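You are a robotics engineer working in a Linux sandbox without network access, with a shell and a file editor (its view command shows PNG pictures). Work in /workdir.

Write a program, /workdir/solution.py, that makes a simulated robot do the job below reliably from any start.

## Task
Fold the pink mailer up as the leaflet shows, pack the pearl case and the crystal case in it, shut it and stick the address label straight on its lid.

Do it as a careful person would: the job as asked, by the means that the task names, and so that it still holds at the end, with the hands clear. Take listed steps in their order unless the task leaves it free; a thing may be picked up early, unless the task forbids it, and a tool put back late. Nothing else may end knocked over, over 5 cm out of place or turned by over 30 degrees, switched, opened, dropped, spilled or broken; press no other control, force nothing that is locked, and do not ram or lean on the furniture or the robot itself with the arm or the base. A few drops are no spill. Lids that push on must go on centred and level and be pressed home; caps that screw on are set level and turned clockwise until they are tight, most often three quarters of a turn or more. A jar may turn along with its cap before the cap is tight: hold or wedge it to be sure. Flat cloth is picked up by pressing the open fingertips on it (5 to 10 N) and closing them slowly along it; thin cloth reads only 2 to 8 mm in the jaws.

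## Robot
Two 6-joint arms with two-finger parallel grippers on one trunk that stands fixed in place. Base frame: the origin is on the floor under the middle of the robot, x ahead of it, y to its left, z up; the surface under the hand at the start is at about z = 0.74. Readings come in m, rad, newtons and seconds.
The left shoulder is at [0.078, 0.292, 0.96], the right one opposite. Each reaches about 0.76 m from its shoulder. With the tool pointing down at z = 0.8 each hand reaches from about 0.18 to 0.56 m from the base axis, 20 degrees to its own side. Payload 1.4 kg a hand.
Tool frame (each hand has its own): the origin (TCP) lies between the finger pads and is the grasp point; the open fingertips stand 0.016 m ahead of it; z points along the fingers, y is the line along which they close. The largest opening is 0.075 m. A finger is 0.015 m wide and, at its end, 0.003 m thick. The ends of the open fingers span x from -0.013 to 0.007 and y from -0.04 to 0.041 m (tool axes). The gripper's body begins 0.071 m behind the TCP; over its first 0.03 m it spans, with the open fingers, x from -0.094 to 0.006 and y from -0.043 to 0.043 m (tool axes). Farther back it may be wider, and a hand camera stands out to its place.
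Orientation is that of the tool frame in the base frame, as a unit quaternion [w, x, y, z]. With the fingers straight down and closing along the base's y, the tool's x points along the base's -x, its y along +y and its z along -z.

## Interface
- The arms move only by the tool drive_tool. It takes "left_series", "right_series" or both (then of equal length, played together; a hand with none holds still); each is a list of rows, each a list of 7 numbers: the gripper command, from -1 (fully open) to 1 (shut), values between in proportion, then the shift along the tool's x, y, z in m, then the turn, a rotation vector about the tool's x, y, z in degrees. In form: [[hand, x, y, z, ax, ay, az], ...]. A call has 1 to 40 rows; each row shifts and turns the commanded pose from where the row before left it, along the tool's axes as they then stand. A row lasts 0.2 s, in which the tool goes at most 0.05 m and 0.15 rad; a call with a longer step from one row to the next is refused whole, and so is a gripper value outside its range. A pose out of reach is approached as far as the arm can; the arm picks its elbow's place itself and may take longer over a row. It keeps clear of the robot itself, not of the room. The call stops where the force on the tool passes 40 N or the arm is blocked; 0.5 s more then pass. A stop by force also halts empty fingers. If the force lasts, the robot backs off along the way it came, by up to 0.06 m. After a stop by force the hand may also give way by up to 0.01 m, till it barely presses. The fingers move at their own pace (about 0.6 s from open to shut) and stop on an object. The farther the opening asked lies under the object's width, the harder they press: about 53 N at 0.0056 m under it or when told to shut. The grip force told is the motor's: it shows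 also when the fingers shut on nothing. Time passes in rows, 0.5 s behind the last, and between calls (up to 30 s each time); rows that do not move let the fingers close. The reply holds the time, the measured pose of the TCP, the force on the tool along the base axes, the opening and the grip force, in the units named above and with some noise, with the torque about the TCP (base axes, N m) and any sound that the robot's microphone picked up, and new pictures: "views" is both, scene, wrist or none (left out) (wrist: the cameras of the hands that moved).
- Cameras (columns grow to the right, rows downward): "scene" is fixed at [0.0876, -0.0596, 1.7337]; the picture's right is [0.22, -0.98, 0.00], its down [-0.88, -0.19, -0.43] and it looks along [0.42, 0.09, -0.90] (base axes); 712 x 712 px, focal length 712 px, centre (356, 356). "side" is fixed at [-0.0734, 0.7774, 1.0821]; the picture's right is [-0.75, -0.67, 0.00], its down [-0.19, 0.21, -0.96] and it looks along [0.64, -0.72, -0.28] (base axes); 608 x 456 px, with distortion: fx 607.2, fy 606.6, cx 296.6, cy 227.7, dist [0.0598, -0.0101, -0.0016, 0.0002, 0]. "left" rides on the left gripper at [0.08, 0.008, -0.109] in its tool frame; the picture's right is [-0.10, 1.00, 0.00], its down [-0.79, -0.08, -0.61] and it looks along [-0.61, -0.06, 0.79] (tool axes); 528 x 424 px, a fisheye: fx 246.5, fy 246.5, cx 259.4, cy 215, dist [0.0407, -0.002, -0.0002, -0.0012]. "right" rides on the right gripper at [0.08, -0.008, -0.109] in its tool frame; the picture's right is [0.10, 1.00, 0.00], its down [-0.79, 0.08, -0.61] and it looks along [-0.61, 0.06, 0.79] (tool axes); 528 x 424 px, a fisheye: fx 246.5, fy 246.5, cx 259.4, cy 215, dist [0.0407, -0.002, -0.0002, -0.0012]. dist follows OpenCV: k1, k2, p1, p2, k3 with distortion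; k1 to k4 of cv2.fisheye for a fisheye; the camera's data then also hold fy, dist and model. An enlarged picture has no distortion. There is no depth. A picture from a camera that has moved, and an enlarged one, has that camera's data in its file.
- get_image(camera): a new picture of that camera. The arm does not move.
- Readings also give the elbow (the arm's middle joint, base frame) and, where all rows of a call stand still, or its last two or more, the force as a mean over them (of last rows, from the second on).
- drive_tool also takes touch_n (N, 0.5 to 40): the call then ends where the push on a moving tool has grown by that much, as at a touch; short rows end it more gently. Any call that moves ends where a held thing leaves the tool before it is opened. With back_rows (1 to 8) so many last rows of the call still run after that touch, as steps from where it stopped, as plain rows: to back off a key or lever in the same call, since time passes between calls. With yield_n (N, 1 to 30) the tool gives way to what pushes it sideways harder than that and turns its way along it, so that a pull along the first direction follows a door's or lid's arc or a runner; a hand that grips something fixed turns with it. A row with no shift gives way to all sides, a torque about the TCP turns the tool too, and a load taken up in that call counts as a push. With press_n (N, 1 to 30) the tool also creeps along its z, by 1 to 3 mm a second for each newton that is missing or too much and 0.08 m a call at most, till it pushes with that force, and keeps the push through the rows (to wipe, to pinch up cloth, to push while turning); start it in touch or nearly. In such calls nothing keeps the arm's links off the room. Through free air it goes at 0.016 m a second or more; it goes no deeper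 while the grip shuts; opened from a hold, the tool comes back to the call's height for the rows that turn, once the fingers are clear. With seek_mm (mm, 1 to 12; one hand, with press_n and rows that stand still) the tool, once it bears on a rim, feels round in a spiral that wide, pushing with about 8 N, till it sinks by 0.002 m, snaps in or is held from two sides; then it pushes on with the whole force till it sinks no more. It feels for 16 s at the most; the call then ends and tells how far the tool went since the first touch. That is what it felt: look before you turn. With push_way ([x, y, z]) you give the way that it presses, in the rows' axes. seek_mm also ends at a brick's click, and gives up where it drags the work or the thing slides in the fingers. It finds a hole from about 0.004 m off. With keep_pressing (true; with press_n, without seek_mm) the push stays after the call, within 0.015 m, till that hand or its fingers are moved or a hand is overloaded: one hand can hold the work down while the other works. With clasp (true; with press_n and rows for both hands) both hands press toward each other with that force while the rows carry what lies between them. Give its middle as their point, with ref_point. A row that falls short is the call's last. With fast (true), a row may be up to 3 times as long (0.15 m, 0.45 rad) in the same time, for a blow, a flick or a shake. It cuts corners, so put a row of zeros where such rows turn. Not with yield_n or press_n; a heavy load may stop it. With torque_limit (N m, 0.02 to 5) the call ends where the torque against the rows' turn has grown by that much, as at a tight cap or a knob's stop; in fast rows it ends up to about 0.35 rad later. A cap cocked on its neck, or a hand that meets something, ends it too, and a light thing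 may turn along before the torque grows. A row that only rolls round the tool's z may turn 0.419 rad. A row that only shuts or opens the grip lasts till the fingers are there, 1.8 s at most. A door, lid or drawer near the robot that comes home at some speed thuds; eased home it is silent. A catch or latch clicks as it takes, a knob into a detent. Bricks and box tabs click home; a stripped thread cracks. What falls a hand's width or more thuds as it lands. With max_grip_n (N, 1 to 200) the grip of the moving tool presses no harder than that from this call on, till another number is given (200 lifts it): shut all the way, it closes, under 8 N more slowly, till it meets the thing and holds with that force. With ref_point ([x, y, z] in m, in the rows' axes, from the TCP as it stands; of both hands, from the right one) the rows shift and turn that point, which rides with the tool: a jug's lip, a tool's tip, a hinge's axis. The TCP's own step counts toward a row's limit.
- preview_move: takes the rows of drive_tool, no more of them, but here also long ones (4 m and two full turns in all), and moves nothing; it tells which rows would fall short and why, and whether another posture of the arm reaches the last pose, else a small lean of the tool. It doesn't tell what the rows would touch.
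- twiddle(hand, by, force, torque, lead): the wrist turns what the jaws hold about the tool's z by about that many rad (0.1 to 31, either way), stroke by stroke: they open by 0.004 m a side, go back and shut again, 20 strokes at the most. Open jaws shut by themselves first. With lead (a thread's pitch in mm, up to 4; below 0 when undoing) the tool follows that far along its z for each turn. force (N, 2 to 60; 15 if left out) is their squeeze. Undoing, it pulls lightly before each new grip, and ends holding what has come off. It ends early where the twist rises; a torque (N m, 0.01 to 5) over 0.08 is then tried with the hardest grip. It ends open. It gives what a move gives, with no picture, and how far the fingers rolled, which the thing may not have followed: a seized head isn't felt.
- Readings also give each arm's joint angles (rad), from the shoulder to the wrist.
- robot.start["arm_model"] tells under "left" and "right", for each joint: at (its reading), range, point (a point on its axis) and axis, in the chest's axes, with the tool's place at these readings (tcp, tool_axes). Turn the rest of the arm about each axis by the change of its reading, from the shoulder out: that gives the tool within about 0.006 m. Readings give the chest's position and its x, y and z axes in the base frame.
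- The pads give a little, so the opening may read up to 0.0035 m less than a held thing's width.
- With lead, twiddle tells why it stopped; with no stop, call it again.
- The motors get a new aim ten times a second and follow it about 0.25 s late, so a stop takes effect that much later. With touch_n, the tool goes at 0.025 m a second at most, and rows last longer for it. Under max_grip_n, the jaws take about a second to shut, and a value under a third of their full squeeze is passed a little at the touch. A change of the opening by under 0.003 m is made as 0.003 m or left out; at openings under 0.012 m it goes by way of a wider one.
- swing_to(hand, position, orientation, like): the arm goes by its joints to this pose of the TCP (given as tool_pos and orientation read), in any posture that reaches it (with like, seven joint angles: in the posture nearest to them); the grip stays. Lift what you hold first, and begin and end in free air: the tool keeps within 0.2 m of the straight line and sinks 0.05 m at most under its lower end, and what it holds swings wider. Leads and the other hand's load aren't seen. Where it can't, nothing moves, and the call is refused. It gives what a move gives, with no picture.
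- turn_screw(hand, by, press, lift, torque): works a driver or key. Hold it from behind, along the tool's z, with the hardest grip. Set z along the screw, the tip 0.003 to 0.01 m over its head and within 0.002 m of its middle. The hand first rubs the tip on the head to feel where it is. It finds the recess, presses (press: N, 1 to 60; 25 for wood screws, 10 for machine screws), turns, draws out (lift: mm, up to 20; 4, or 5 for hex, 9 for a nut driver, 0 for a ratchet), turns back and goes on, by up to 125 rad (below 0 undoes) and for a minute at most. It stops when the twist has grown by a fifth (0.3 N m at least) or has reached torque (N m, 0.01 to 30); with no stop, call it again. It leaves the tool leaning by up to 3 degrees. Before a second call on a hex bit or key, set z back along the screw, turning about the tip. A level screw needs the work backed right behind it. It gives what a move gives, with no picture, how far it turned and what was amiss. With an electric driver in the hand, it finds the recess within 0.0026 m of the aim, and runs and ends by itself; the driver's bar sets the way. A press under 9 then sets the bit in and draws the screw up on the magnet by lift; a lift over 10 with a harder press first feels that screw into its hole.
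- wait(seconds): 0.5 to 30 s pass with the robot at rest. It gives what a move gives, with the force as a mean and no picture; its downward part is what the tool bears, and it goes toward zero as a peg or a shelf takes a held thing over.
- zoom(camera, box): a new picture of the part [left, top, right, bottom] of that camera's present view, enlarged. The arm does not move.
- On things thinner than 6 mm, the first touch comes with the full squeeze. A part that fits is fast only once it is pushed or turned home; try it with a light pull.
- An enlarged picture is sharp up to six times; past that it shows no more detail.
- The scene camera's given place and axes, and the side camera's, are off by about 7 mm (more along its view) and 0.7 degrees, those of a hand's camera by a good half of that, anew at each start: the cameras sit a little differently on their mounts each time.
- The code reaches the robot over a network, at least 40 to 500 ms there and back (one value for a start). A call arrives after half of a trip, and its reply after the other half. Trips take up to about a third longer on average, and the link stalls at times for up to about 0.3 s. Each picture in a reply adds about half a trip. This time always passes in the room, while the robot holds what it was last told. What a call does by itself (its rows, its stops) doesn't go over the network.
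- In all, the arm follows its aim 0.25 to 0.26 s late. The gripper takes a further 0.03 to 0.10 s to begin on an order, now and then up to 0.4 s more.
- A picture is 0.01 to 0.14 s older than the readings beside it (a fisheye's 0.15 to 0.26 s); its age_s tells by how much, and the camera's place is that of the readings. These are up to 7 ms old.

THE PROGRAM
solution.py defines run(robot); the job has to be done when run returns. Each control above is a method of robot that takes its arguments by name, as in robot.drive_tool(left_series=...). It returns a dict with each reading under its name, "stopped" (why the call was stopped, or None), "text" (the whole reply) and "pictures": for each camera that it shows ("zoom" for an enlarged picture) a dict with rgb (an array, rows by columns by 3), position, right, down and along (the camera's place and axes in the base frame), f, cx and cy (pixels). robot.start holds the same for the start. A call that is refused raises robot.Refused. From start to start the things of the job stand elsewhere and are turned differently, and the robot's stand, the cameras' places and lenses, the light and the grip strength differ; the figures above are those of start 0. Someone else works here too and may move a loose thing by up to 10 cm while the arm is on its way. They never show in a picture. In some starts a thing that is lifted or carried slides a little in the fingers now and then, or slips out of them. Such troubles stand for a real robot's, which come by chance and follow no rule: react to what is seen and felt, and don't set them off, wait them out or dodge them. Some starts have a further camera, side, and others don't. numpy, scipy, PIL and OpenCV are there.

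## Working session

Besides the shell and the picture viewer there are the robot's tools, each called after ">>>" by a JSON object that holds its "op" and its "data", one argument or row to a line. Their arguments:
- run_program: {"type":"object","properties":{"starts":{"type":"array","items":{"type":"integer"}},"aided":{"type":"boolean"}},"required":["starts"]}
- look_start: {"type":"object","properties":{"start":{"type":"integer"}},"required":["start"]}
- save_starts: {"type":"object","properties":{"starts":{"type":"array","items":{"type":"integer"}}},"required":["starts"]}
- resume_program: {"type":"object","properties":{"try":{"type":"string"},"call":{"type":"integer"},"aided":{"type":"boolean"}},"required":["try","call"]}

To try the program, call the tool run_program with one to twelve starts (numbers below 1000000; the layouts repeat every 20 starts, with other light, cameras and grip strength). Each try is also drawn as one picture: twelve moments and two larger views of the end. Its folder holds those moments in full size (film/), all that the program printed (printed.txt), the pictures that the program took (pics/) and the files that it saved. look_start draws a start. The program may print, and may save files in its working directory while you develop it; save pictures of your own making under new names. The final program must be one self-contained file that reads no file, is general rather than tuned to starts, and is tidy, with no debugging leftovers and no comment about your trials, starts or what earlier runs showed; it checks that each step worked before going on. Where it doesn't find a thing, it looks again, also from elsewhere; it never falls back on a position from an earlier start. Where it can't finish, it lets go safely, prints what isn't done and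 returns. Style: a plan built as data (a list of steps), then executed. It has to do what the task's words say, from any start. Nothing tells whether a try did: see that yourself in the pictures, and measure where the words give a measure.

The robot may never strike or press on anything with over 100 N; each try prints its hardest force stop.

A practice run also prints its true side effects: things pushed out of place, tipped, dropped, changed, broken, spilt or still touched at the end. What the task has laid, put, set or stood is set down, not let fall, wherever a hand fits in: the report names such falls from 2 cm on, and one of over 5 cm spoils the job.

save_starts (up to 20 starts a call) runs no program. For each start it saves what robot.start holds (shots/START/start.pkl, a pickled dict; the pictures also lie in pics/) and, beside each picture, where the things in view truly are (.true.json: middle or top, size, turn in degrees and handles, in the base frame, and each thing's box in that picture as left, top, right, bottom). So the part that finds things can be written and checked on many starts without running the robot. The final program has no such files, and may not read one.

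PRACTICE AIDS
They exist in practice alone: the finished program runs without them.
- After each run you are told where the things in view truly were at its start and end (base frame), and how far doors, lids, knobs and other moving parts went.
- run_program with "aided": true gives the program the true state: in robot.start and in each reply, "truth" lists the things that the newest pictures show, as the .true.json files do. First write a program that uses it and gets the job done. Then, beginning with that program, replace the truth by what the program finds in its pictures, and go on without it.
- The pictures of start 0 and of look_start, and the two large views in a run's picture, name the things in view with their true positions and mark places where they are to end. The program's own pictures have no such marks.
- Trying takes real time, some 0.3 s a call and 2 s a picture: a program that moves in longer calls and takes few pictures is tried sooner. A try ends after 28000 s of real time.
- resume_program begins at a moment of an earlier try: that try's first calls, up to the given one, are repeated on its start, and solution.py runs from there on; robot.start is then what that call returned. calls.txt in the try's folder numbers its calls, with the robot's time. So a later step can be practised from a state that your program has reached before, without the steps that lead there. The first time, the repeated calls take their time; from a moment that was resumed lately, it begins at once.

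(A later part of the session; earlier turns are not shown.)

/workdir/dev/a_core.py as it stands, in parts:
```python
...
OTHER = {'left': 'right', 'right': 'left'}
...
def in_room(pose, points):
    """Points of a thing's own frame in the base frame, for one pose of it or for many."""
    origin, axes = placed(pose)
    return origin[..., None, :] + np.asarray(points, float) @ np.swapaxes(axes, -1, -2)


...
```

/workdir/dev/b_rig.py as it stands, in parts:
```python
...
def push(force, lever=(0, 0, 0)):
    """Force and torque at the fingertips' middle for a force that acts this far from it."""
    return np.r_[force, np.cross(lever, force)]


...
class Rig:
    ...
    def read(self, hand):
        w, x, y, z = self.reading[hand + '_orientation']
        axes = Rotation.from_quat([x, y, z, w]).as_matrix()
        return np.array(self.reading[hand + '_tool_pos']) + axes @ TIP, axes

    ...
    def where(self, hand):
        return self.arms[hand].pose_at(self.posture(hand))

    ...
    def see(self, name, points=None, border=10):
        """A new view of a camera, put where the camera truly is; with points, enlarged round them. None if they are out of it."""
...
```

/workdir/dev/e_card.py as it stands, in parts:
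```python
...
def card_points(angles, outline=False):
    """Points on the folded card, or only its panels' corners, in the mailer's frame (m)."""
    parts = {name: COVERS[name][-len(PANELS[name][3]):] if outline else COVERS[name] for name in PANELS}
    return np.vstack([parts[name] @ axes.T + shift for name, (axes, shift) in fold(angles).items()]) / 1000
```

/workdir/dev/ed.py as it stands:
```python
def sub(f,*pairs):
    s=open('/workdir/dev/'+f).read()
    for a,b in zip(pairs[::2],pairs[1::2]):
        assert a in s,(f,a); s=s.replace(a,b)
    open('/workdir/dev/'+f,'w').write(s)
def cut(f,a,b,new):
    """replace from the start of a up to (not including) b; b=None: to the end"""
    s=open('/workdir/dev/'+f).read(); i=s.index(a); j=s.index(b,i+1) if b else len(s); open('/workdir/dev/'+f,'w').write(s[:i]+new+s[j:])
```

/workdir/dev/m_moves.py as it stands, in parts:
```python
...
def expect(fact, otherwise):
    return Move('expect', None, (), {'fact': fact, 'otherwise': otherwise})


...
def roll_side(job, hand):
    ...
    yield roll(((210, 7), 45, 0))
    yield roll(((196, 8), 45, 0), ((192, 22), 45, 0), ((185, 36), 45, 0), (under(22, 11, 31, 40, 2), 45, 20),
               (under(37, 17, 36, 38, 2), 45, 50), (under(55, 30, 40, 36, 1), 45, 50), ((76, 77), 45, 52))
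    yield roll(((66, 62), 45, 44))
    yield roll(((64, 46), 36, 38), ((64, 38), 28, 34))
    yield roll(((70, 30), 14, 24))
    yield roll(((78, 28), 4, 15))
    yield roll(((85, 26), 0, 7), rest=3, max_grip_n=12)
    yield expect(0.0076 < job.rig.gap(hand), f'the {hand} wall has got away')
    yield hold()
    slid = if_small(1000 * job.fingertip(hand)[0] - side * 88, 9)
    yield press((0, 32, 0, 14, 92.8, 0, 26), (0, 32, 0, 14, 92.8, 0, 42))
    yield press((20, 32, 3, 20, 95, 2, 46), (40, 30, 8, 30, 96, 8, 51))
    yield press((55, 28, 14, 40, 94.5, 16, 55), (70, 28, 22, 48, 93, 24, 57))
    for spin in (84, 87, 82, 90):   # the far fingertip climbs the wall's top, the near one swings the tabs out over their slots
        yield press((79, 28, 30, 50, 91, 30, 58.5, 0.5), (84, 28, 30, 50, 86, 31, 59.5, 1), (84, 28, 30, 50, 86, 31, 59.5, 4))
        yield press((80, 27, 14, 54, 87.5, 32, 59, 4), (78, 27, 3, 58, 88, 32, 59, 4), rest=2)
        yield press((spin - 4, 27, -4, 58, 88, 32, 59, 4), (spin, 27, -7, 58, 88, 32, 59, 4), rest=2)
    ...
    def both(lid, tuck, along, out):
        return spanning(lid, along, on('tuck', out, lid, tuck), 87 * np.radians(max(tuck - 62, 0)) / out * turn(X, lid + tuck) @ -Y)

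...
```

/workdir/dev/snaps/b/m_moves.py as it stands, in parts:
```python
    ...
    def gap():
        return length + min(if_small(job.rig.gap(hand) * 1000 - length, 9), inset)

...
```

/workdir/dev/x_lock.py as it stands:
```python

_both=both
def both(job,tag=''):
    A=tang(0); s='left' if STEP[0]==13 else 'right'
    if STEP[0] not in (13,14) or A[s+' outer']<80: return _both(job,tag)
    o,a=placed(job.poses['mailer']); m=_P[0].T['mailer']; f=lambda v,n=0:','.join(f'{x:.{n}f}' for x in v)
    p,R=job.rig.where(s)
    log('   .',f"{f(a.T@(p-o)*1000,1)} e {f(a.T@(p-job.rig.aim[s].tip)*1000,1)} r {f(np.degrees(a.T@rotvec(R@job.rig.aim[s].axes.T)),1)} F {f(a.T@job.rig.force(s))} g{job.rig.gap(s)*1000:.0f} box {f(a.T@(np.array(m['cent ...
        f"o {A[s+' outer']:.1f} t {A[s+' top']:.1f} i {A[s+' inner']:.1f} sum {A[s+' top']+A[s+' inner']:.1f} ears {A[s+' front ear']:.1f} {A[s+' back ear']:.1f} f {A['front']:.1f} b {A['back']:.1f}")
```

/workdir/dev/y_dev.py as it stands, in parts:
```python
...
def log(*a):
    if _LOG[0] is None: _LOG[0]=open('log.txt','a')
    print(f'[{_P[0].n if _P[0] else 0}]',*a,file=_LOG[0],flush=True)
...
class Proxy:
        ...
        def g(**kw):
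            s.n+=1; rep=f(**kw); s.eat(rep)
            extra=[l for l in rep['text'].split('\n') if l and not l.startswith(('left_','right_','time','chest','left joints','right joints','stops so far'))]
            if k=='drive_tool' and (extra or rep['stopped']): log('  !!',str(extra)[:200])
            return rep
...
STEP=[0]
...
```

```bash
cd /workdir/dev; W=175 ./seg 077_start28 456 506 | grep -v '!!'; echo; W=175 ./seg 077_start37 622 640 | grep -v '!!'
```

```text
[457] . -84.6,2.0,27.5 e 3.9,2.0,1.5 r 0.5,-0.9,-0.0 F 2,1,-0 g8 box 1.7,2.8,1.0 -0.0 o 90.5 t 52.6 i 124.5 sum 177.1 ears 89.9 90.0 f 83.0 b 89.6
[459] . -81.5,-0.3,40.7 e 1.2,-0.3,-1.3 r -0.3,-0.2,-0.0 F 1,1,-0 g14 box 0.7,2.8,2.0 -0.0 o 89.4 t 43.7 i 118.5 sum 162.2 ears 89.4 89.4 f 83.0 b 89.6
[460] . -82.1,0.7,48.1 e -1.3,1.0,0.3 r -0.1,-0.1,0.5 F 0,-0,0 g30 box 0.7,2.8,1.0 -0.0 o 87.9 t 38.2 i 110.5 sum 148.7 ears 89.1 89.4 f 83.0 b 89.6
[461] . -79.3,3.0,50.4 e -1.0,-1.1,0.1 r 0.2,0.0,0.2 F 0,0,0 g48 box 0.7,3.8,1.0 -0.0 o 87.2 t 43.5 i 102.6 sum 146.1 ears 89.0 89.4 f 83.0 b 89.6
[462] . -77.4,5.7,48.3 e -2.6,-3.3,-2.4 r -1.0,-0.4,0.9 F 1,-2,8 g48 box -0.2,5.9,1.0 -2.0 o 88.7 t 54.1 i 99.8 sum 153.9 ears 89.3 89.4 f 83.0 b 89.6
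[463] . -78.0,5.3,44.7 e 0.2,-1.5,-1.8 r -0.4,-0.5,-0.1 F -0,0,4 g58 box -0.2,5.9,1.0 -2.0 o 89.3 t 54.1 i 111.6 sum 165.7 ears 89.4 89.4 f 83.0 b 89.6
[464] . -79.9,5.1,42.9 e 3.6,-1.2,-2.8 r 0.2,-1.5,0.6 F 2,-1,6 g58 box -0.2,5.9,1.0 -2.0 o 90.5 t 58.1 i 121.4 sum 179.5 ears 90.0 90.0 f 83.0 b 89.6
[465] . -80.1,4.0,39.0 e 3.4,-2.3,-5.7 r -0.4,-1.3,0.4 F 3,-1,12 g58 box -0.2,5.9,1.0 -2.0 o 89.6 t 84.9 i 95.5 sum 180.4 ears 89.4 89.5 f 83.0 b 89.6
[466] . -79.7,6.3,43.2 e -1.4,-0.5,-1.5 r -0.2,0.6,-0.1 F 0,-0,-0 g58 box -0.2,5.9,1.0 -2.0 o 89.5 t 83.6 i 95.6 sum 179.2 ears 89.4 89.5 f 83.0 b 89.6
[467] . -74.9,6.9,86.5 e -1.0,-0.3,-0.8 r -0.2,0.5,-0.3 F 1,0,-2 g58 box -0.2,5.9,2.0 -2.0 o 89.5 t 83.6 i 95.6 sum 179.2 ears 89.4 89.5 f 83.0 b 89.6
[470] . -251.1,-22.4,199.9 e -0.2,-0.0,-0.1 r 0.1,-0.0,-0.1 F 0,-0,0 g75 box -1.2,6.9,1.0 -3.0 o 89.5 t 83.6 i 95.7 sum 179.3 ears 89.4 89.5 f 87.6 b 90.4
[471] . -251.0,-22.5,199.8 e -0.1,-0.1,-0.2 r 0.1,-0.0,-0.1 F 1,1,1 g75 box -1.2,6.9,1.0 -3.0 o 89.5 t 83.5 i 95.7 sum 179.2 ears 89.4 89.5 f 87.6 b 90.4
[477] look 356,-19,-91 d4,2,-3 e-2,1,-0.3 q0.86 b=90 lfe=90 lbe=90 lo=90 lt=90/84 li=90/96 rbe=95
[477] === step 14 lock the right side wall cpu 74
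[479] gL -3.3,0.1,0.0 q0.78
[480] . l L -76,-3,55 e -2,-3,-3 F 1.4,1.8,11.2 g39  | box 1,2,1 0 t0 f=88 li=96 lo=90 lt=84
[482] gR 3.3,0.7,0.0 q0.87
[483] . r L -76,-4,55 e -2,-4,-3 F 1.1,1.1,10.5 g39 | R 87,0,23 e 1,0,1 F 0.6,-1.2,-0.1 g45  | box 1,2,1 0 t0 rbe=104 rfe=101
[484] . r L -76,-4,55 e -2,-4,-3 F 0.4,0.8,11.2 g39 | R 117,0,70 e 1,0,0 F 0.2,2.0,-0.8 g45  | box 1,2,1 0 t0 rbe=94 rfe=96
[487] gR 2.8,0.2,0.0 q0.71
[488] . r L -76,-4,55 e -2,-4,-3 F -0.1,1.2,10.8 g39 | R 209,-1,7 e -1,-1,-0 F -0.6,-0.5,-0.5 g0  | box 1,2,1 0 t0 
[489] . r L -76,-4,55 e -2,-4,-3 F 0.5,0.8,11.5 g39 | R 93,1,61 e -2,1,2 F 0.8,-0.7,2.3 g53  | box 1,2,1 0 t0 lfe=90 ri=60 ro=78 rt=12
[490] . 78.9,1.2,50.6 e -2.7,1.2,4.1 r 0.6,1.1,0.4 F 1,0,3 g44 box 0.6,2.5,1.0 0.3 o 86.6 t 12.7 i 75.8 sum 88.5 ears 96.4 94.5 f 87.8 b 90.3
[491] . 76.7,4.1,33.2 e -2.3,4.1,3.2 r 1.0,0.8,-0.3 F 0,1,1 g33 box -0.4,2.4,1.0 0.3 o 89.5 t 9.6 i 121.8 sum 131.4 ears 96.4 94.5 f 87.8 b 90.3
[492] . 79.5,3.5,29.5 e -2.1,3.5,2.4 r 0.7,0.6,-0.1 F -0,-1,2 g25 box -0.4,2.4,1.0 0.3 o 89.7 t 8.9 i 138.5 sum 147.4 ears 89.6 89.5 f 87.8 b 90.3
[493] . 82.0,3.1,30.0 e -3.5,3.1,2.5 r 0.6,1.0,-0.1 F 2,-1,-0 g14 box -0.4,2.4,2.0 0.3 o 90.6 t 27.6 i 135.2 sum 162.8 ears 90.2 90.2 f 87.8 b 90.3
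[494] . 83.4,3.0,28.6 e -5.1,3.0,2.6 r 0.7,1.2,-0.2 F -1,0,2 g12 box -0.4,1.4,1.0 0.3 o 90.5 t 37.2 i 130.9 sum 168.1 ears 90.2 90.1 f 87.8 b 90.3
[496] . 82.1,0.6,41.5 e -1.5,0.6,-0.5 r 0.2,0.3,0.1 F 1,-0,-1 g14 box -0.4,1.4,3.0 -0.7 o 89.6 t 39.1 i 122.6 sum 161.7 ears 89.5 89.5 f 87.8 b 90.3
[497] . 82.0,-0.3,49.2 e 0.2,0.1,1.4 r 0.3,-0.1,-0.2 F -1,2,-0 g30 box -0.4,1.4,2.0 -0.7 o 88.3 t 34.5 i 113.7 sum 148.2 ears 89.3 89.4 f 87.8 b 90.3
[498] . 79.1,5.3,51.3 e -0.1,1.2,1.0 r 0.0,0.2,-0.4 F 0,-1,1 g48 box -0.4,1.4,1.0 0.3 o 88.1 t 39.1 i 104.5 sum 143.6 ears 89.3 89.4 f 87.8 b 90.3
[499] . 74.8,6.9,49.8 e -0.9,-2.2,-0.9 r -0.6,0.4,-0.8 F 0,-1,6 g48 box -0.4,2.4,1.0 0.3 o 90.4 t 48.7 i 102.5 sum 151.2 ears 90.0 90.0 f 87.8 b 90.3
[500] . 76.5,6.5,45.6 e -2.6,-0.3,-0.9 r 0.3,1.0,0.0 F -0,-1,2 g58 box -0.4,2.4,1.0 0.3 o 89.5 t 46.3 i 118.1 sum 164.4 ears 89.7 89.5 f 87.8 b 90.3
[501] . 77.8,7.2,43.9 e -6.6,0.9,-1.8 r 0.2,2.2,-0.8 F -2,0,2 g58 box -0.4,2.4,1.0 0.3 o 90.5 t 50.6 i 125.0 sum 175.6 ears 90.1 90.1 f 87.8 b 90.3
[502] . 78.8,5.4,40.4 e -5.6,-0.9,-4.2 r -0.3,2.0,-0.3 F -3,-1,10 g58 box -0.4,2.4,1.0 0.3 o 89.7 t 71.4 i 106.6 sum 178.0 ears 89.5 89.5 f 87.8 b 90.3
[503] . 79.3,4.3,39.1 e -5.0,-2.0,-5.6 r -0.5,1.7,-0.1 F -3,-1,18 g58 box -0.4,2.4,1.0 0.3 o 89.7 t 72.1 i 106.0 sum 178.1 ears 89.5 89.5 f 87.8 b 90.3
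[504] . 81.0,2.3,36.9 e -3.4,-4.0,-7.7 r -0.6,1.1,-0.3 F -3,-0,23 g59 box -0.4,2.4,1.0 0.3 o 89.7 t 72.1 i 106.0 sum 178.1 ears 89.5 89.5 f 87.8 b 90.3
[505] . 76.0,6.8,47.4 e -1.9,-1.5,-1.0 r -0.2,0.3,0.3 F -1,-1,4 g55 box -0.4,2.4,1.0 0.3 o 87.9 t 62.1 i 92.5 sum 154.6 ears 89.5 89.3 f 87.8 b 90.3
[506] . 76.9,7.6,49.9 e 1.2,-1.5,-0.8 r -0.4,0.0,-0.3 F -0,1,4 g49 box -0.4,2.4,1.0 0.3 o 87.7 t 56.1 i 96.8 sum 152.9 ears 89.4 89.3 f 87.8 b 90.3

[622] . -81.5,2.4,29.5 e 3.9,2.4,2.1 r 0.6,-1.0,0.2 F 1,-0,1 g15 box 2.7,1.4,2.0 0.9 o 90.4 t 37.6 i 126.5 sum 164.1 ears 89.9 92.2 f 79.8 b 91.4
[623] . -84.8,2.7,28.0 e 3.7,2.7,2.0 r 0.6,-1.2,0.0 F 0,0,0 g8 box 2.7,1.4,2.0 0.9 o 90.5 t 51.2 i 125.1 sum 176.3 ears 90.0 90.1 f 79.8 b 91.4
[625] . -81.4,-0.4,41.2 e 1.6,-0.4,-0.8 r -0.2,-0.4,0.0 F 1,0,-1 g14 box 1.7,0.4,3.0 0.9 o 89.8 t 42.7 i 118.7 sum 161.4 ears 89.4 90.0 f 79.8 b 91.4
[626] . -81.6,-0.4,46.7 e -0.4,-0.1,-1.1 r 0.0,-0.0,0.5 F 0,0,1 g30 box 1.7,1.4,3.0 0.9 o 89.1 t 37.9 i 114.4 sum 152.3 ears 89.3 90.0 f 79.8 b 91.4
[627] . -79.5,4.5,50.4 e -0.8,0.4,0.1 r 0.3,0.2,0.5 F 0,1,1 g49 box 0.7,2.4,2.0 -1.1 o 88.4 t 42.2 i 104.7 sum 146.9 ears 89.2 90.0 f 79.8 b 91.4
[628] . -78.5,6.4,48.0 e -3.4,-2.6,-2.7 r -0.5,0.3,1.0 F 0,2,4 g49 box -0.2,4.4,1.0 -2.1 o 88.9 t 44.6 i 109.4 sum 154.0 ears 89.2 90.0 f 79.8 b 91.4
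[629] . -78.9,4.6,44.1 e -0.4,-2.1,-2.4 r -0.4,-0.3,0.1 F -1,1,3 g58 box -0.2,4.4,1.0 -2.1 o 89.8 t 48.4 i 117.6 sum 166.0 ears 89.5 90.0 f 79.8 b 91.4
[630] . -80.1,6.4,42.5 e 3.6,0.1,-3.1 r 0.1,-1.8,1.0 F 0,0,3 g58 box -0.2,5.4,1.0 -2.1 o 90.5 t 53.4 i 123.6 sum 177.0 ears 89.9 90.2 f 79.8 b 91.4
[631] . -81.4,5.2,40.4 e 2.4,-1.1,-4.3 r 0.0,-1.4,0.5 F 2,1,11 g58 box -0.2,5.4,1.0 -2.1 o 90.5 t 56.6 i 121.9 sum 178.5 ears 90.0 90.0 f 79.8 b 91.4
[632] . -82.6,4.8,38.6 e 1.2,-1.5,-6.0 r -0.1,-0.9,0.4 F 2,-0,18 g58 box -0.2,5.4,1.0 -2.1 o 90.1 t 64.7 i 115.2 sum 179.9 ears 89.6 89.6 f 79.8 b 91.4
[633] . -84.6,2.9,36.0 e -0.8,-3.4,-8.7 r -0.3,-0.6,0.2 F 2,-0,22 g58 box -0.2,5.4,1.0 -2.1 o 90.0 t 69.0 i 111.0 sum 180.0 ears 89.5 89.6 f 79.8 b 91.4
[634] . -77.6,6.1,45.9 e -0.4,-2.2,-2.5 r -0.5,0.4,-0.3 F 1,1,4 g55 box -0.2,4.4,1.0 -2.1 o 88.3 t 60.4 i 94.4 sum 154.8 ears 89.1 89.5 f 79.8 b 91.4
[635] . -77.1,6.8,48.5 e -2.0,-2.3,-2.2 r -0.5,0.1,0.2 F 0,-0,5 g51 box -0.2,4.4,1.0 -2.1 o 87.7 t 51.1 i 96.4 sum 147.5 ears 89.0 89.5 f 79.8 b 91.4
[636] . -77.3,4.8,44.4 e 1.2,-1.9,-2.1 r -0.6,-0.4,-0.4 F -0,1,1 g59 box -0.2,4.4,1.0 -2.1 o 88.9 t 55.8 i 105.6 sum 161.4 ears 89.3 89.5 f 79.8 b 91.4
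[637] . -80.0,5.2,42.2 e 5.3,-0.9,-3.6 r -0.1,-1.9,0.7 F 1,-0,3 g59 box -0.2,5.4,1.0 -2.1 o 90.2 t 63.0 i 116.8 sum 179.8 ears 89.7 89.7 f 79.8 b 91.4
[638] . -81.4,4.2,39.3 e 3.9,-2.0,-5.4 r -0.4,-1.7,0.5 F 2,1,11 g59 box -0.2,4.4,1.0 -2.1 o 90.0 t 69.1 i 111.0 sum 180.1 ears 89.5 89.5 f 79.8 b 91.4
[639] . -82.4,3.7,37.7 e 2.9,-2.5,-7.0 r -0.4,-1.3,0.7 F 3,-2,18 g59 box -1.2,4.4,1.0 -2.1 o 89.9 t 70.3 i 109.9 sum 180.2 ears 89.5 89.5 f 79.8 b 91.4
[640] . -84.4,1.6,35.6 e 0.9,-4.6,-9.1 r -0.6,-0.9,0.6 F 2,-2,24 g59 box -1.2,4.4,1.0 -2.1 o 89.8 t 71.6 i 108.6 sum 180.2 ears 89.4 89.5 f 79.8 b 91.4
```

```bash
cd /workdir/dev; cat > lk.py <<'E'
import glob,re,sys
for f in sorted(sum([glob.glob('../runs/'+a+'*/log.txt') for a in sys.argv[1:]],[])):
    L=open(f).read().split('\n'); step=None; out=[]
    for i,l in enumerate(L):
        m=re.search(r'=== step (\d+) (.*) cpu',l)
        if m:
            if out: print(f[8:20],step[9:10],' '.join(out)); out=[]
            step=m[2]
        if step and 'lock the' in step:
            m=re.search(r'\. (-?[\d.]+),(-?[\d.]+),([\d.]+) e (\S+) r (\S+) F (\S+) g(\d+) box (\S+) (\S+) o (\S+) t (\S+) i (\S+)',l)
            if m and int(m[7])>=56 and float(m[3])<43:
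                F=float(m[6].split(',')[2]); o,t,ii=map(float,m.group(10,11,12))
                if F>8:
                    import numpy as np
                    a=np.radians(np.cumsum([o,t,ii])); x=92+np.cos(a)@[54.6,5.8,52]
                    rel=abs(float(m[1])-float(m[8].split(',')[0]))
                    out.append(f"[{rel:.0f} F{F:.0f} t{t:.0f} x{x:.1f}]"+('**' if t>78 else ''))
    if out: print(f[8:20],step[9:10],' '.join(out))
E
python3 lk.py 068 069 07
```

```text
068_start20/ l [79 F16 t72 x85.2] [81 F23 t72 x85.2] [78 F17 t89 x86.7]** [80 F21 t89 x86.7]**
069_start20/ l [79 F12 t61 x86.6] [79 F17 t70 x86.6] [80 F19 t71 x86.6] [79 F17 t71 x86.3] [79 F16 t72 x85.6] [78 F16 t72 x85.5] [77 F18 t73 x85.6] [76 F18 t73 x85.5]
070_start20/ l [78 F10 t82 x86.6]** [78 F16 t84 x86.6]**
073_start21/ l [64 F15 t50 x82.6] [65 F20 t61 x82.7] [67 F26 t72 x83.1] [64 F9 t69 x86.7] [66 F18 t71 x86.7] [68 F24 t72 x86.7] [63 F12 t73 x81.9] [64 F20 t73 x81.9] [67 F26 t73 x81.9] [63 F10 t69 x86.6] [64 F19 t71 x86.4] [66 F25 t73 x86.3]
073_start31/ l [79 F12 t56 x85.2] [80 F17 t70 x85.8] [82 F24 t72 x86.0] [78 F14 t72 x86.5] [79 F18 t84 x86.6]**
073_start33/ l [87 F9 t84 x86.6]**
073_start33/ r [80 F12 t85 x86.7]**
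073_start36/ l [90 F9 t85 x86.7]**
073_start36/ r [77 F10 t65 x85.9] [78 F17 t88 x86.7]**
077_start21/ l [81 F15 t70 x86.6] [83 F22 t71 x86.7] [86 F26 t71 x86.7] [80 F14 t70 x86.6] [83 F23 t71 x86.7] [84 F27 t71 x86.6] [79 F12 t74 x81.4] [81 F21 t74 x81.4] [83 F26 t74 x81.4] [78 F17 t70 x86.6] [80 F24 t71 x86.6] [82 F27 t72 x86.5]
077_start28/ l [80 F12 t85 x86.6]**
077_start28/ r [79 F10 t71 x84.7] [80 F18 t72 x84.8] [81 F23 t72 x84.8] [79 F9 t84 x86.6]**
077_start37/ l [81 F11 t57 x85.7] [82 F18 t65 x86.7] [84 F22 t69 x86.6] [81 F11 t69 x86.7] [81 F18 t70 x86.7] [83 F24 t72 x86.7] [80 F12 t72 x82.8] [82 F18 t72 x82.8] [84 F24 t72 x82.8] [80 F14 t72 x86.3] [81 F19 t73 x86.6] [83 F24 t76 x86.3] [80 F12 t70 x86.6] [82 F19 t72 x86.7] [84 F24 t72 x86.7] [80 F11 t71 x86.7] [80 F17 t72 x86.6] [83 F25 t72 x86.7] [81 F11 t72 x86.5] [82 F18 t72 x86.6] [84 F23 t85 x86.7]**
077_start37/ r [80 F12 t79 x86.7]** [82 F20 t84 x86.6]**
```

```bash
cd /workdir/dev; python3 - <<'E'
import sys; sys.path.insert(0,'/workdir/dev')
from ed import *
sub('m_moves.py',"""    yield expect(0.0076 < job.rig.gap(hand), f'the {hand} wall has got away')
""","")
E
cat > x_lk2.py <<'E'

_lat=latched
def latched(job,hand):
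    if STEP[0] in (13,14) and hand in job.busy and job.busy[hand].push is not None and job.busy[hand].push[2]<-9:
        p,R=job.rig.where(hand)
        job.rig.see(hand, p+np.array([[0,.04,0],[0,-.04,0],[0.012,0,0],[-0.012,0,0]])@R.T,14)
        o=OTHER[hand]
        job.rig.see(o, p+np.array([[0,.04,0],[0,-.04,0],[0.012,0,0],[-0.012,0,0]])@R.T,14)
        job.rig.see('scene', in_room(job.poses['mailer'], card_points(job.angles, True)),20)
        both(job,'P')
    return _lat(job,hand)
TRIES=1
E
./bld -r 077_start37 13 -s 14 x_lock.py x_lk2.py
```

```text
resume: try 077_start37 call 593
built 155544
```

>>> {"op": "resume_program", "data": {
  "try": "077_start37",
  "call": 593,
  "aided": true
}}

```text
start 37: the program ran to its end; ended at 1542 s after 106 calls; force stops 0; side effects: none; picture: runs/078_start37/film.png
truly, at the start (base frame, m): pink mailer middle [0.264, -0.122, 0.741], turned -91.0 degrees; pearl case middle [0.214, 0.246, 0.748], turned 99.0 degrees; pink mailer inside top [0.268, -0.122, 0.742], turned -91.0 degrees; crystal case middle [0.357, 0.294, 0.748], turned 142.0 degrees; address label middle [0.384, -0.335, 0.815], turned -86.0 degrees; pink mailer back wall middle [0.343, -0.123, 0.741], turned to -0.0 degrees (shut 90.0, open 0.0); pink mailer lid middle [0.421, -0.124, 0.741], turned to -0.0 degrees (shut 90.0, open 0.0); pink mailer right back ear middle [0.341, -0.235, 0.741], turned to 0.0 degrees (shut 90.0, open 0.0); pink mailer right lid wing middle [0.422, -0.226, 0.741], turned to 0.0 degrees (shut 90.0, open 0.0); pink mailer right outer wall middle [0.263, -0.242, 0.741], turned to -0.0 degrees (shut 90.0, open 0.0); pink mailer left inner wall middle [0.266, 0.057, 0.741], turned to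 0.0 degrees (shut 90.0, open 0.0); label feeder middle [0.426, -0.332, 0.777], turned -86.0 degrees; pink mailer tuck flap middle [0.496, -0.124, 0.741], turned to -0.0 degrees (shut 90.0, open 0.0); pink mailer right wall top middle [0.262, -0.272, 0.741], turned to 0.0 degrees (shut 90.0, open 0.0); pink mailer left wall top middle [0.265, 0.027, 0.741], turned to 0.0 degrees (shut 90.0, open 0.0); pink mailer left back ear middle [0.343, -0.011, 0.741], turned to 0.0 degrees (shut 90.0, open 0.0)
truly, at the end (base frame, m): pink mailer middle [0.374, 0.012, 0.769], turned -95.0 degrees; pearl case middle [0.25, 0.45, 0.748], turned -80.0 degrees; pink mailer inside top [0.378, 0.011, 0.768], turned -95.0 degrees; crystal case middle [0.351, 0.4, 0.748], turned 100.0 degrees; address label middle [0.384, -0.335, 0.815], turned -86.0 degrees; pink mailer right inner wall middle [0.364, -0.166, 0.778], turned to 19.5 degrees (shut 90.0, open 0.0); label feeder middle [0.426, -0.332, 0.777], turned -86.0 degrees; pink mailer left wall top middle [0.41, 0.135, 0.807], turned to 39.6 degrees (shut 90.0, open 0.0); pink mailer left front ear middle [0.369, 0.104, 0.812], turned to 84.7 degrees (shut 90.0, open 0.0); pink mailer right wall top middle [0.361, -0.137, 0.77], turned to 0.3 degrees (shut 90.0, open 0.0); pink mailer left inner wall middle [0.414, 0.11, 0.817], turned to 69.8 degrees (shut 90.0, open 0.0); pink mailer right front ear middle [0.353, -0.073, 0.812], turned to 97.8 degrees (shut 90.0, open 0.0); pink mailer left outer wall middle [0.396, 0.119, 0.787], turned to 50.8 degrees (shut 90.0, open 0.0); pink mailer right outer wall middle [0.364, -0.108, 0.769], turned to 0.6 degrees (shut 90.0, open 0.0); pink mailer right back ear middle [0.429,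 -0.089, 0.769], turned to 74.4 degrees (shut 90.0, open 0.0); pink mailer right lid wing middle [0.511, -0.104, 0.77], turned to 0.0 degrees (shut 90.0, open 0.0)
truly, parts that move: pink mailer back wall turns from 90 (shut) to 0 (open) degrees: -0 at the start, -0.2 to 91.5 on the way, 48.3 at the end; pink mailer lid turns from 90 (shut) to 0 (open) degrees: -0 at the start, -1.1 to 0.4 on the way, 0.4 at the end; pink mailer right back ear turns from 90 (shut) to 0 (open) degrees: 0 at the start, 0 to 155.5 on the way, 74.4 at the end; pink mailer right lid wing turns from 90 (shut) to 0 (open) degrees: 0 at the start, 0 to 0.6 on the way, 0 at the end; pink mailer right outer wall turns from 90 (shut) to 0 (open) degrees: -0 at the start, -0.2 to 1.2 on the way, 0.6 at the end; pink mailer left inner wall turns from 90 (shut) to 0 (open) degrees: 0 at the start, 0 to 132.8 on the way, 69.8 at the end; pink mailer tuck flap turns from 90 (shut) to 0 (open) degrees: -0 at the start, -0 to 0.4 on the way, 0.2 at the end; pink mailer right wall top turns from 90 (shut) to 0 (open) degrees: 0 at the start, -1.2 to 3.9 on the way, 0.3 at the end
```

```bash
cd /workdir/dev; W=170 ./seg 078_start37 622 700 | grep -v '!!' | awk '!s[substr($0,8)]++' | head -50; ls ../runs/078_start37/pics | tail -40 | tr '\n' ' '; cat mont
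```

```text
[622] . -84.3,2.1,28.4 e 4.2,2.1,2.4 r 0.4,-0.8,0.1 F 1,1,2 g10 box 2.0,1.4,1.0 1.0 o 90.5 t 47.3 i 126.3 sum 173.6 ears 89.9 90.1 f 80.1 b 91.5
[624] . -82.3,-0.3,40.3 e 1.6,-0.3,-1.7 r -0.3,-0.7,0.1 F 1,0,-2 g14 box 1.0,1.4,3.0 1.0 o 89.8 t 42.9 i 119.6 sum 162.5 ears 89.5 90.0 f 80.1 b 91.5
[625] . -82.5,0.0,46.5 e -0.5,0.4,-1.3 r -0.2,0.1,0.5 F 0,0,-1 g30 box 1.0,1.4,3.0 1.0 o 89.1 t 38.5 i 115.2 sum 153.7 ears 89.3 90.0 f 80.1 b 91.5
[626] . -81.2,4.4,49.6 e -1.6,0.3,-0.6 r -0.1,0.4,0.5 F -0,-0,0 g48 box -0.0,3.4,2.0 0.0 o 89.4 t 42.3 i 110.8 sum 153.1 ears 89.3 90.0 f 80.1 b 91.5
[627] . -79.0,7.8,47.7 e -2.9,-1.3,-3.0 r -0.6,0.1,1.2 F 0,1,4 g48 box -1.0,5.5,1.0 -2.0 o 89.3 t 45.2 i 108.6 sum 153.8 ears 89.4 90.0 f 80.1 b 91.5
[628] . -79.4,5.8,44.1 e 0.0,-1.0,-2.3 r -0.3,-0.4,0.2 F -1,1,4 g59 box -1.0,5.5,1.0 -2.0 o 89.8 t 45.4 i 118.4 sum 163.8 ears 89.4 90.0 f 80.1 b 91.5
[629] . -81.0,6.5,42.5 e 3.7,0.2,-3.1 r -0.0,-1.6,1.0 F 0,0,2 g59 box -1.0,5.5,1.0 -2.0 o 90.5 t 54.0 i 123.5 sum 177.5 ears 89.9 90.1 f 80.1 b 91.5
[630] . -82.3,5.2,40.4 e 2.4,-1.2,-4.3 r -0.1,-1.0,0.4 F 1,1,10 g59 box -1.0,5.5,1.0 -2.0 o 90.4 t 59.4 i 120.2 sum 179.6 ears 90.0 89.9 f 80.1 b 91.5
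[633] . -82.3,5.2,40.4 e 2.4,-1.2,-4.3 r -0.1,-1.0,0.4 F 1,1,10 g59 box -1.0,5.5,1.0 -2.0 o 90.3 t 61.0 i 118.7 sum 179.7 ears 90.0 89.9 f 80.1 b 91.5
[634] . -83.7,4.8,38.4 e 1.0,-1.5,-6.3 r -0.1,-0.8,0.6 F 3,-1,17 g59 box -1.0,5.5,1.0 -2.0 o 90.1 t 66.4 i 113.6 sum 180.0 ears 89.6 89.6 f 80.1 b 91.5
[637] . -83.7,4.8,38.4 e 1.0,-1.5,-6.3 r -0.1,-0.8,0.6 F 3,-1,17 g59 box -1.0,5.5,1.0 -2.0 o 90.0 t 68.8 i 111.2 sum 180.0 ears 89.5 89.5 f 80.1 b 91.5
[638] . -85.7,2.7,35.9 e -1.0,-3.6,-8.8 r -0.3,-0.6,0.4 F 2,-0,22 g59 box -1.0,5.5,1.0 -2.0 o 89.9 t 70.6 i 109.5 sum 180.1 ears 89.5 89.5 f 80.1 b 91.5
[641] . -85.7,2.7,35.9 e -1.0,-3.6,-8.8 r -0.3,-0.6,0.4 F 2,-0,22 g59 box -1.0,5.5,1.0 -2.0 o 89.9 t 71.4 i 108.8 sum 180.2 ears 89.5 89.5 f 80.1 b 91.5
[642] . -78.4,6.9,46.2 e -0.3,-1.4,-2.2 r -0.2,-0.1,-0.1 F 2,1,3 g55 box -1.0,5.5,1.0 -2.0 o 88.2 t 61.3 i 93.1 sum 154.4 ears 89.1 89.4 f 80.1 b 91.5
[643] . -77.9,7.2,47.9 e -1.9,-1.9,-2.8 r -0.4,0.2,0.4 F 0,1,4 g51 box -1.0,5.5,1.0 -2.0 o 87.7 t 55.2 i 93.1 sum 148.3 ears 89.0 89.4 f 80.1 b 91.5
[644] . -78.3,5.8,44.2 e 1.1,-0.9,-2.2 r -0.5,-0.7,-0.1 F -1,1,3 g58 box -1.0,5.5,1.0 -2.0 o 88.8 t 59.8 i 101.2 sum 161.0 ears 89.2 89.4 f 80.1 b 91.5
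[645] . -80.9,6.2,42.4 e 5.3,-0.0,-3.4 r -0.3,-1.9,0.7 F 2,1,3 g58 box -2.0,5.5,1.0 -2.0 o 90.1 t 66.7 i 113.2 sum 179.9 ears 89.6 89.6 f 80.1 b 91.5
[646] . -82.1,4.6,39.7 e 4.1,-1.6,-5.1 r -0.0,-1.8,0.6 F 2,2,11 g58 box -2.0,5.5,1.0 -2.0 o 89.9 t 70.1 i 110.0 sum 180.1 ears 89.5 89.5 f 80.1 b 91.5
[649] . -82.1,4.6,39.7 e 4.1,-1.6,-5.1 r -0.0,-1.8,0.6 F 2,2,11 g58 box -2.0,5.5,1.0 -2.0 o 89.9 t 70.4 i 109.7 sum 180.1 ears 89.5 89.5 f 80.1 b 91.5
[650] . -83.4,3.9,37.8 e 2.8,-2.3,-7.0 r -0.2,-1.4,0.7 F 2,1,18 g58 box -2.0,5.5,1.0 -2.0 o 89.9 t 71.4 i 108.8 sum 180.2 ears 89.5 89.5 f 80.1 b 91.5
[653] . -83.4,3.9,37.8 e 2.8,-2.3,-7.0 r -0.2,-1.4,0.7 F 2,1,18 g58 box -2.0,5.5,1.0 -2.0 o 89.8 t 71.6 i 108.5 sum 180.1 ears 89.5 89.5 f 80.1 b 91.5
[654] . -85.2,2.3,35.8 e 1.1,-3.9,-9.0 r -0.3,-1.2,0.8 F 3,0,23 g58 box -2.0,5.5,1.0 -2.0 o 89.8 t 72.2 i 107.9 sum 180.1 ears 89.5 89.5 f 80.1 b 91.5
[657] . -85.2,2.3,35.8 e 1.1,-3.9,-9.0 r -0.3,-1.2,0.8 F 3,0,23 g58 box -2.0,5.5,1.0 -2.0 o 89.8 t 72.5 i 107.7 sum 180.2 ears 89.5 89.5 f 80.1 b 91.5
[658] . -77.8,6.8,46.3 e 0.4,-1.6,-2.1 r -0.1,0.2,-0.3 F 2,0,5 g55 box -2.0,5.5,1.0 -2.0 o 87.9 t 63.6 i 86.9 sum 150.5 ears 89.0 89.4 f 80.1 b 91.5
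[659] . -78.6,7.3,48.8 e -2.5,-1.8,-1.9 r -0.5,0.0,0.3 F 0,0,4 g51 box -2.0,5.5,1.0 -2.0 o 87.4 t 57.4 i 88.7 sum 146.1 ears 89.0 89.4 f 80.1 b 91.5
[660] . -78.1,4.8,44.3 e 1.4,-1.9,-2.2 r -0.6,-0.6,-0.1 F 0,1,3 g59 box -2.0,5.5,1.0 -2.0 o 88.6 t 59.2 i 100.2 sum 159.4 ears 89.2 89.4 f 80.1 b 91.5
[661] . -81.2,4.8,42.1 e 2.5,-1.6,-3.5 r -0.6,-1.1,0.3 F 0,-0,3 g59 box -2.0,5.5,1.0 -2.0 o 89.7 t 67.1 i 108.4 sum 175.5 ears 89.4 89.5 f 80.1 b 91.5
[662] . -82.3,3.7,39.1 e 1.4,-2.7,-5.4 r -0.3,-0.9,0.2 F 2,-0,11 g59 box -2.0,5.5,1.0 -2.0 o 89.6 t 72.3 i 103.8 sum 176.1 ears 89.4 89.5 f 80.1 b 91.5
[666] . -83.2,3.0,38.2 e 0.5,-3.4,-6.4 r -0.6,-0.7,0.2 F 2,-1,18 g59 box -2.0,5.5,1.0 -2.0 o 89.6 t 72.3 i 103.8 sum 176.1 ears 89.4 89.5 f 80.1 b 91.5
[670] . -85.5,0.9,35.7 e -1.8,-5.5,-8.8 r -0.9,-0.1,0.3 F 2,-2,24 g59 box -2.0,5.5,1.0 -2.0 o 89.6 t 72.3 i 103.8 sum 176.1 ears 89.4 89.5 f 80.1 b 91.5
[674] . -79.2,6.4,46.1 e -1.0,-1.9,-2.4 r -0.4,0.2,-0.2 F 1,1,3 g55 box -2.0,4.5,1.0 -2.0 o 88.2 t 63.7 i 90.8 sum 154.5 ears 89.1 89.4 f 80.1 b 91.5
[675] . -78.9,6.5,48.3 e -2.9,-2.6,-2.4 r -0.6,0.1,0.3 F -1,-0,4 g51 box -2.0,4.5,1.0 -2.0 o 87.7 t 56.9 i 91.6 sum 148.5 ears 89.0 89.4 f 80.1 b 91.5
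[676] . -79.2,5.1,44.0 e 0.3,-1.6,-2.4 r -0.5,-0.5,-0.4 F -0,1,3 g58 box -2.0,4.5,1.0 -2.0 o 88.8 t 62.2 i 100.3 sum 162.5 ears 89.2 89.4 f 80.1 b 91.5
[677] . -82.4,4.8,41.5 e 5.4,-1.3,-4.5 r -0.7,-2.0,0.2 F 3,1,1 g58 box -2.9,6.5,1.0 -3.0 o 90.1 t 66.0 i 114.0 sum 180.0 ears 89.6 89.6 f 80.1 b 91.5
[678] . -80.9,1.3,36.4 e 6.8,-4.9,-8.6 r -1.7,-2.5,-0.0 F 2,2,11 g58 box -2.9,6.5,1.0 -3.0 o 89.9 t 67.3 i 110.6 sum 177.9 ears 89.8 89.5 f 80.1 b 91.5
[681] . -80.9,1.3,36.4 e 6.8,-4.9,-8.6 r -1.7,-2.5,-0.0 F 2,2,11 g58 box -2.9,6.5,1.0 -3.0 o 89.9 t 66.7 i 111.1 sum 177.8 ears 89.8 89.5 f 80.1 b 91.5
[682] . -80.5,-0.6,32.6 e 7.3,-6.8,-12.3 r -2.7,-3.2,-0.1 F 1,3,17 g57 box -2.9,6.5,1.0 -3.0 o 89.8 t 65.1 i 111.5 sum 176.6 ears 89.8 89.5 f 80.1 b 91.5
[685] . -80.5,-0.6,32.6 e 7.3,-6.8,-12.3 r -2.7,-3.2,-0.1 F 1,3,17 g57 box -2.9,6.5,1.0 -3.0 o 89.9 t 64.5 i 112.0 sum 176.5 ears 89.8 89.5 f 80.1 b 91.5
[686] . -81.4,-2.8,29.8 e 6.3,-9.0,-15.2 r -3.2,-3.4,-0.2 F -1,6,24 g57 box -2.9,6.5,1.0 -3.0 o 89.8 t 63.6 i 112.3 sum 175.9 ears 89.8 89.5 f 80.1 b 91.5
[689] . -81.4,-2.8,29.8 e 6.3,-9.0,-15.2 r -3.2,-3.4,-0.2 F -1,6,24 g57 box -2.9,6.5,1.0 -3.0 o 89.9 t 63.0 i 112.7 sum 175.7 ears 89.8 89.5 f 80.1 b 91.5
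[690] . -74.6,2.6,43.8 e 3.6,-5.8,-4.6 r -1.6,-0.9,-1.1 F 3,0,1 g54 box -4.9,9.5,1.0 -5.0 o 87.3 t 53.9 i 87.1 sum 141.0 ears 88.8 89.5 f 80.1 b 91.5
[691] . l R 98,29,25 e 0,-2,-1 F 0.2,-0.2,8.1 g2 | L -77,8,89 e -1,-1,-0 F 1.2,0.8,-1.8 g54  | box -5,10,2 -5 t0 lbe=90 lfe=85 li=72 lo=52 lt=42 rbe=58
[696] look 367,6,-94 d7,4,-5 e-3,-1,0.1 q0.75 lo=54 lt=35 li=76
[696] TROUBLE the left wall has not clicked home
[696] GIVEN UP
726_zoom.json 726_zoom.png 727_zoom.json 727_zoom.png 729_zoom.json 729_zoom.png 730_zoom.json 730_zoom.png 731_zoom.json 731_zoom.png 733_zoom.json 733_zoom.png 734_zoom.json 734_zoom.png 735_zoom.json 735_zoom.png 742_zoom.json 742_zoom.png 743_zoom.json 743_zoom.png 744_zoom.json 744_zoom.png 746_zoom.json 746_zoom.png 747_zoom.json 747_zoom.png 748_zoom.json 748_zoom.png 750_zoom.json 750_zoom.png 751_zoom.json 751_zoom.png 752_zoom.json 752_zoom.png 757_left.json 757_left.png 758_zoom.json 758_zoom.png 759_zoom.json 759_zoom.png #!/usr/bin/env python3
"""mont RUN cols size n1 n2 ... : montage of pictures by call number (RUN '-' = newest) -> view/m.png"""
import sys,glob,cv2,numpy as np,os
run=sys.argv[1]
run=sorted(glob.glob('/workdir/runs/*'),key=os.path.getmtime)[-1] if run=='-' else glob.glob('/workdir/runs/'+run+'*')[0]
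cols,size=int(sys.argv[2]),int(sys.argv[3]); fs=[]
for a in sys.argv[4:]:
    fs+=sorted(glob.glob(f'{run}/pics/{int(a):03d}_*.png') if a.isdigit() else (glob.glob(f'{run}/pics/*{a}*.png') or glob.glob(f'{run}/{a}*.png') or glob.glob(f'{run}/{a}*.jpg')))
ims=[]
for f in fs:
    im=cv2.imread(f); k=size/im.shape[1]; im=cv2.resize(im,None,fx=k,fy=k,interpolation=cv2.INTER_AREA)
    im=im[:,:size]
    cv2.putText(im,os.path.basename(f)[:-4],(3,14),0,0.45,(0,255,255),1); ims.append(im)
rows=[]
for i in range(0,len(ims),cols):
    r=ims[i:i+cols]; H=max(x.shape[0] for x in r); R=np.zeros((H,size*cols,3),np.uint8)
    for j,x in enumerate(r): R[:x.shape[0],j*size:j*size+x.shape[1]]=x
    rows.append(R)
cv2.imwrite('/workdir/view/m.png',np.vstack(rows)); print(run,len(ims))
```

```bash
cd /workdir/dev; ls ../runs/078_start37/pics | grep png | tail -42 | tr '\n' ' '; ./mont 078 3 480 694 695 696 702 703 704
```

```text
672_zoom.png 673_zoom.png 675_left.png 693_zoom.png 694_zoom.png 695_zoom.png 697_zoom.png 698_zoom.png 699_zoom.png 701_zoom.png 702_zoom.png 703_zoom.png 709_zoom.png 710_zoom.png 711_zoom.png 713_zoom.png 714_zoom.png 715_zoom.png 717_zoom.png 718_zoom.png 719_zoom.png 725_zoom.png 726_zoom.png 727_zoom.png 729_zoom.png 730_zoom.png 731_zoom.png 733_zoom.png 734_zoom.png 735_zoom.png 742_zoom.png 743_zoom.png 744_zoom.png 746_zoom.png 747_zoom.png 748_zoom.png 750_zoom.png 751_zoom.png 752_zoom.png 757_left.png 758_zoom.png 759_zoom.png /workdir/runs/078_start37 4
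```

View /workdir/view/m.png

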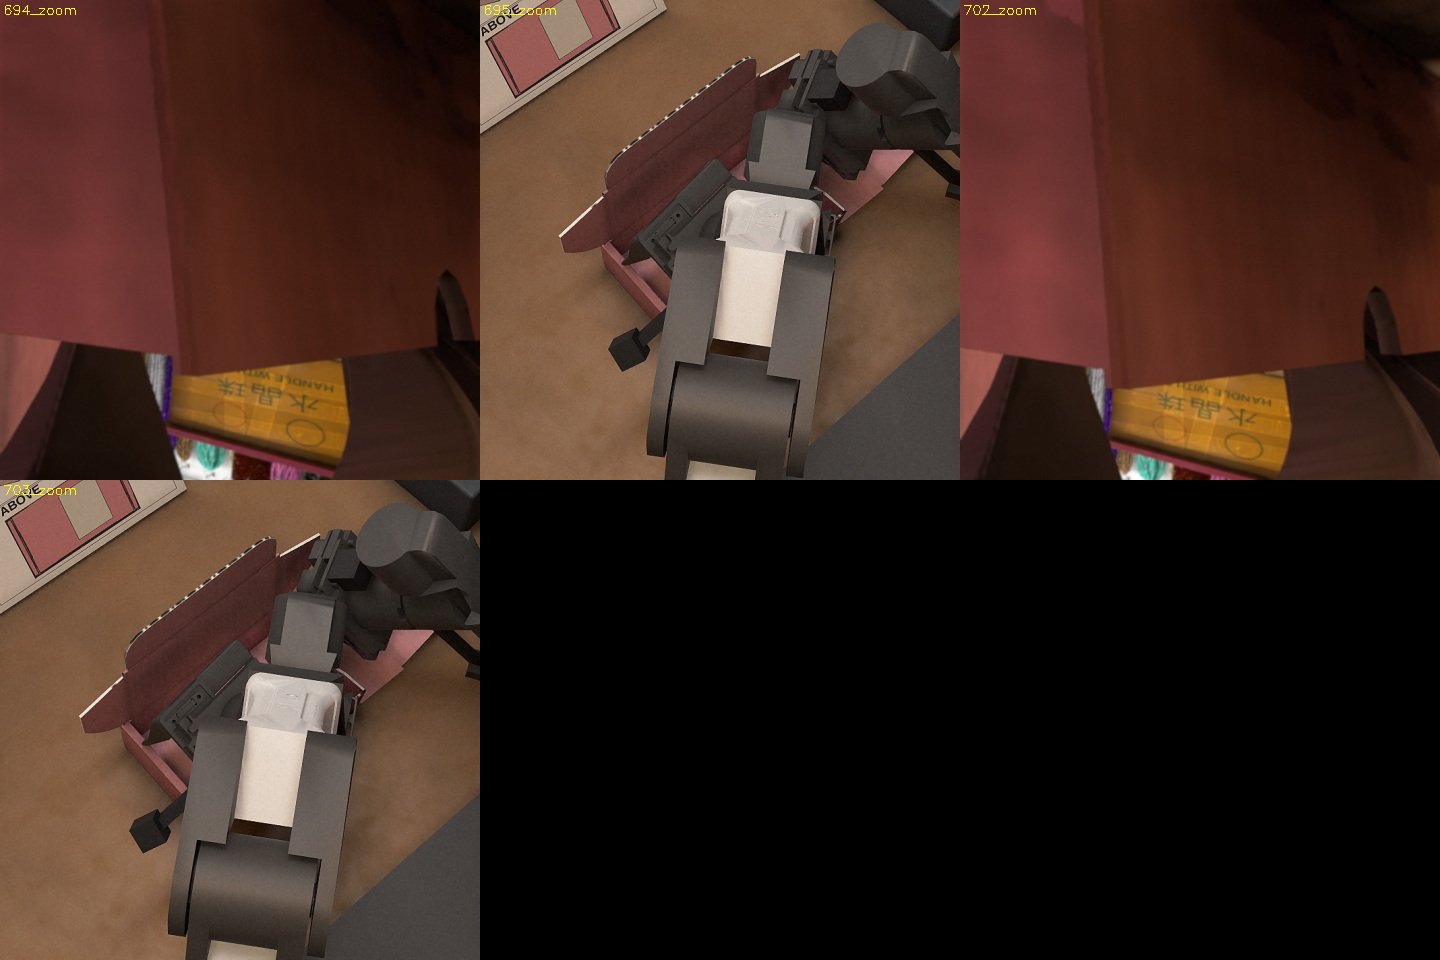

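```bash
cd /workdir/dev; ./mont 078 3 480 693 697 701 709 717 750
```

```text
/workdir/runs/078_start37 6
```

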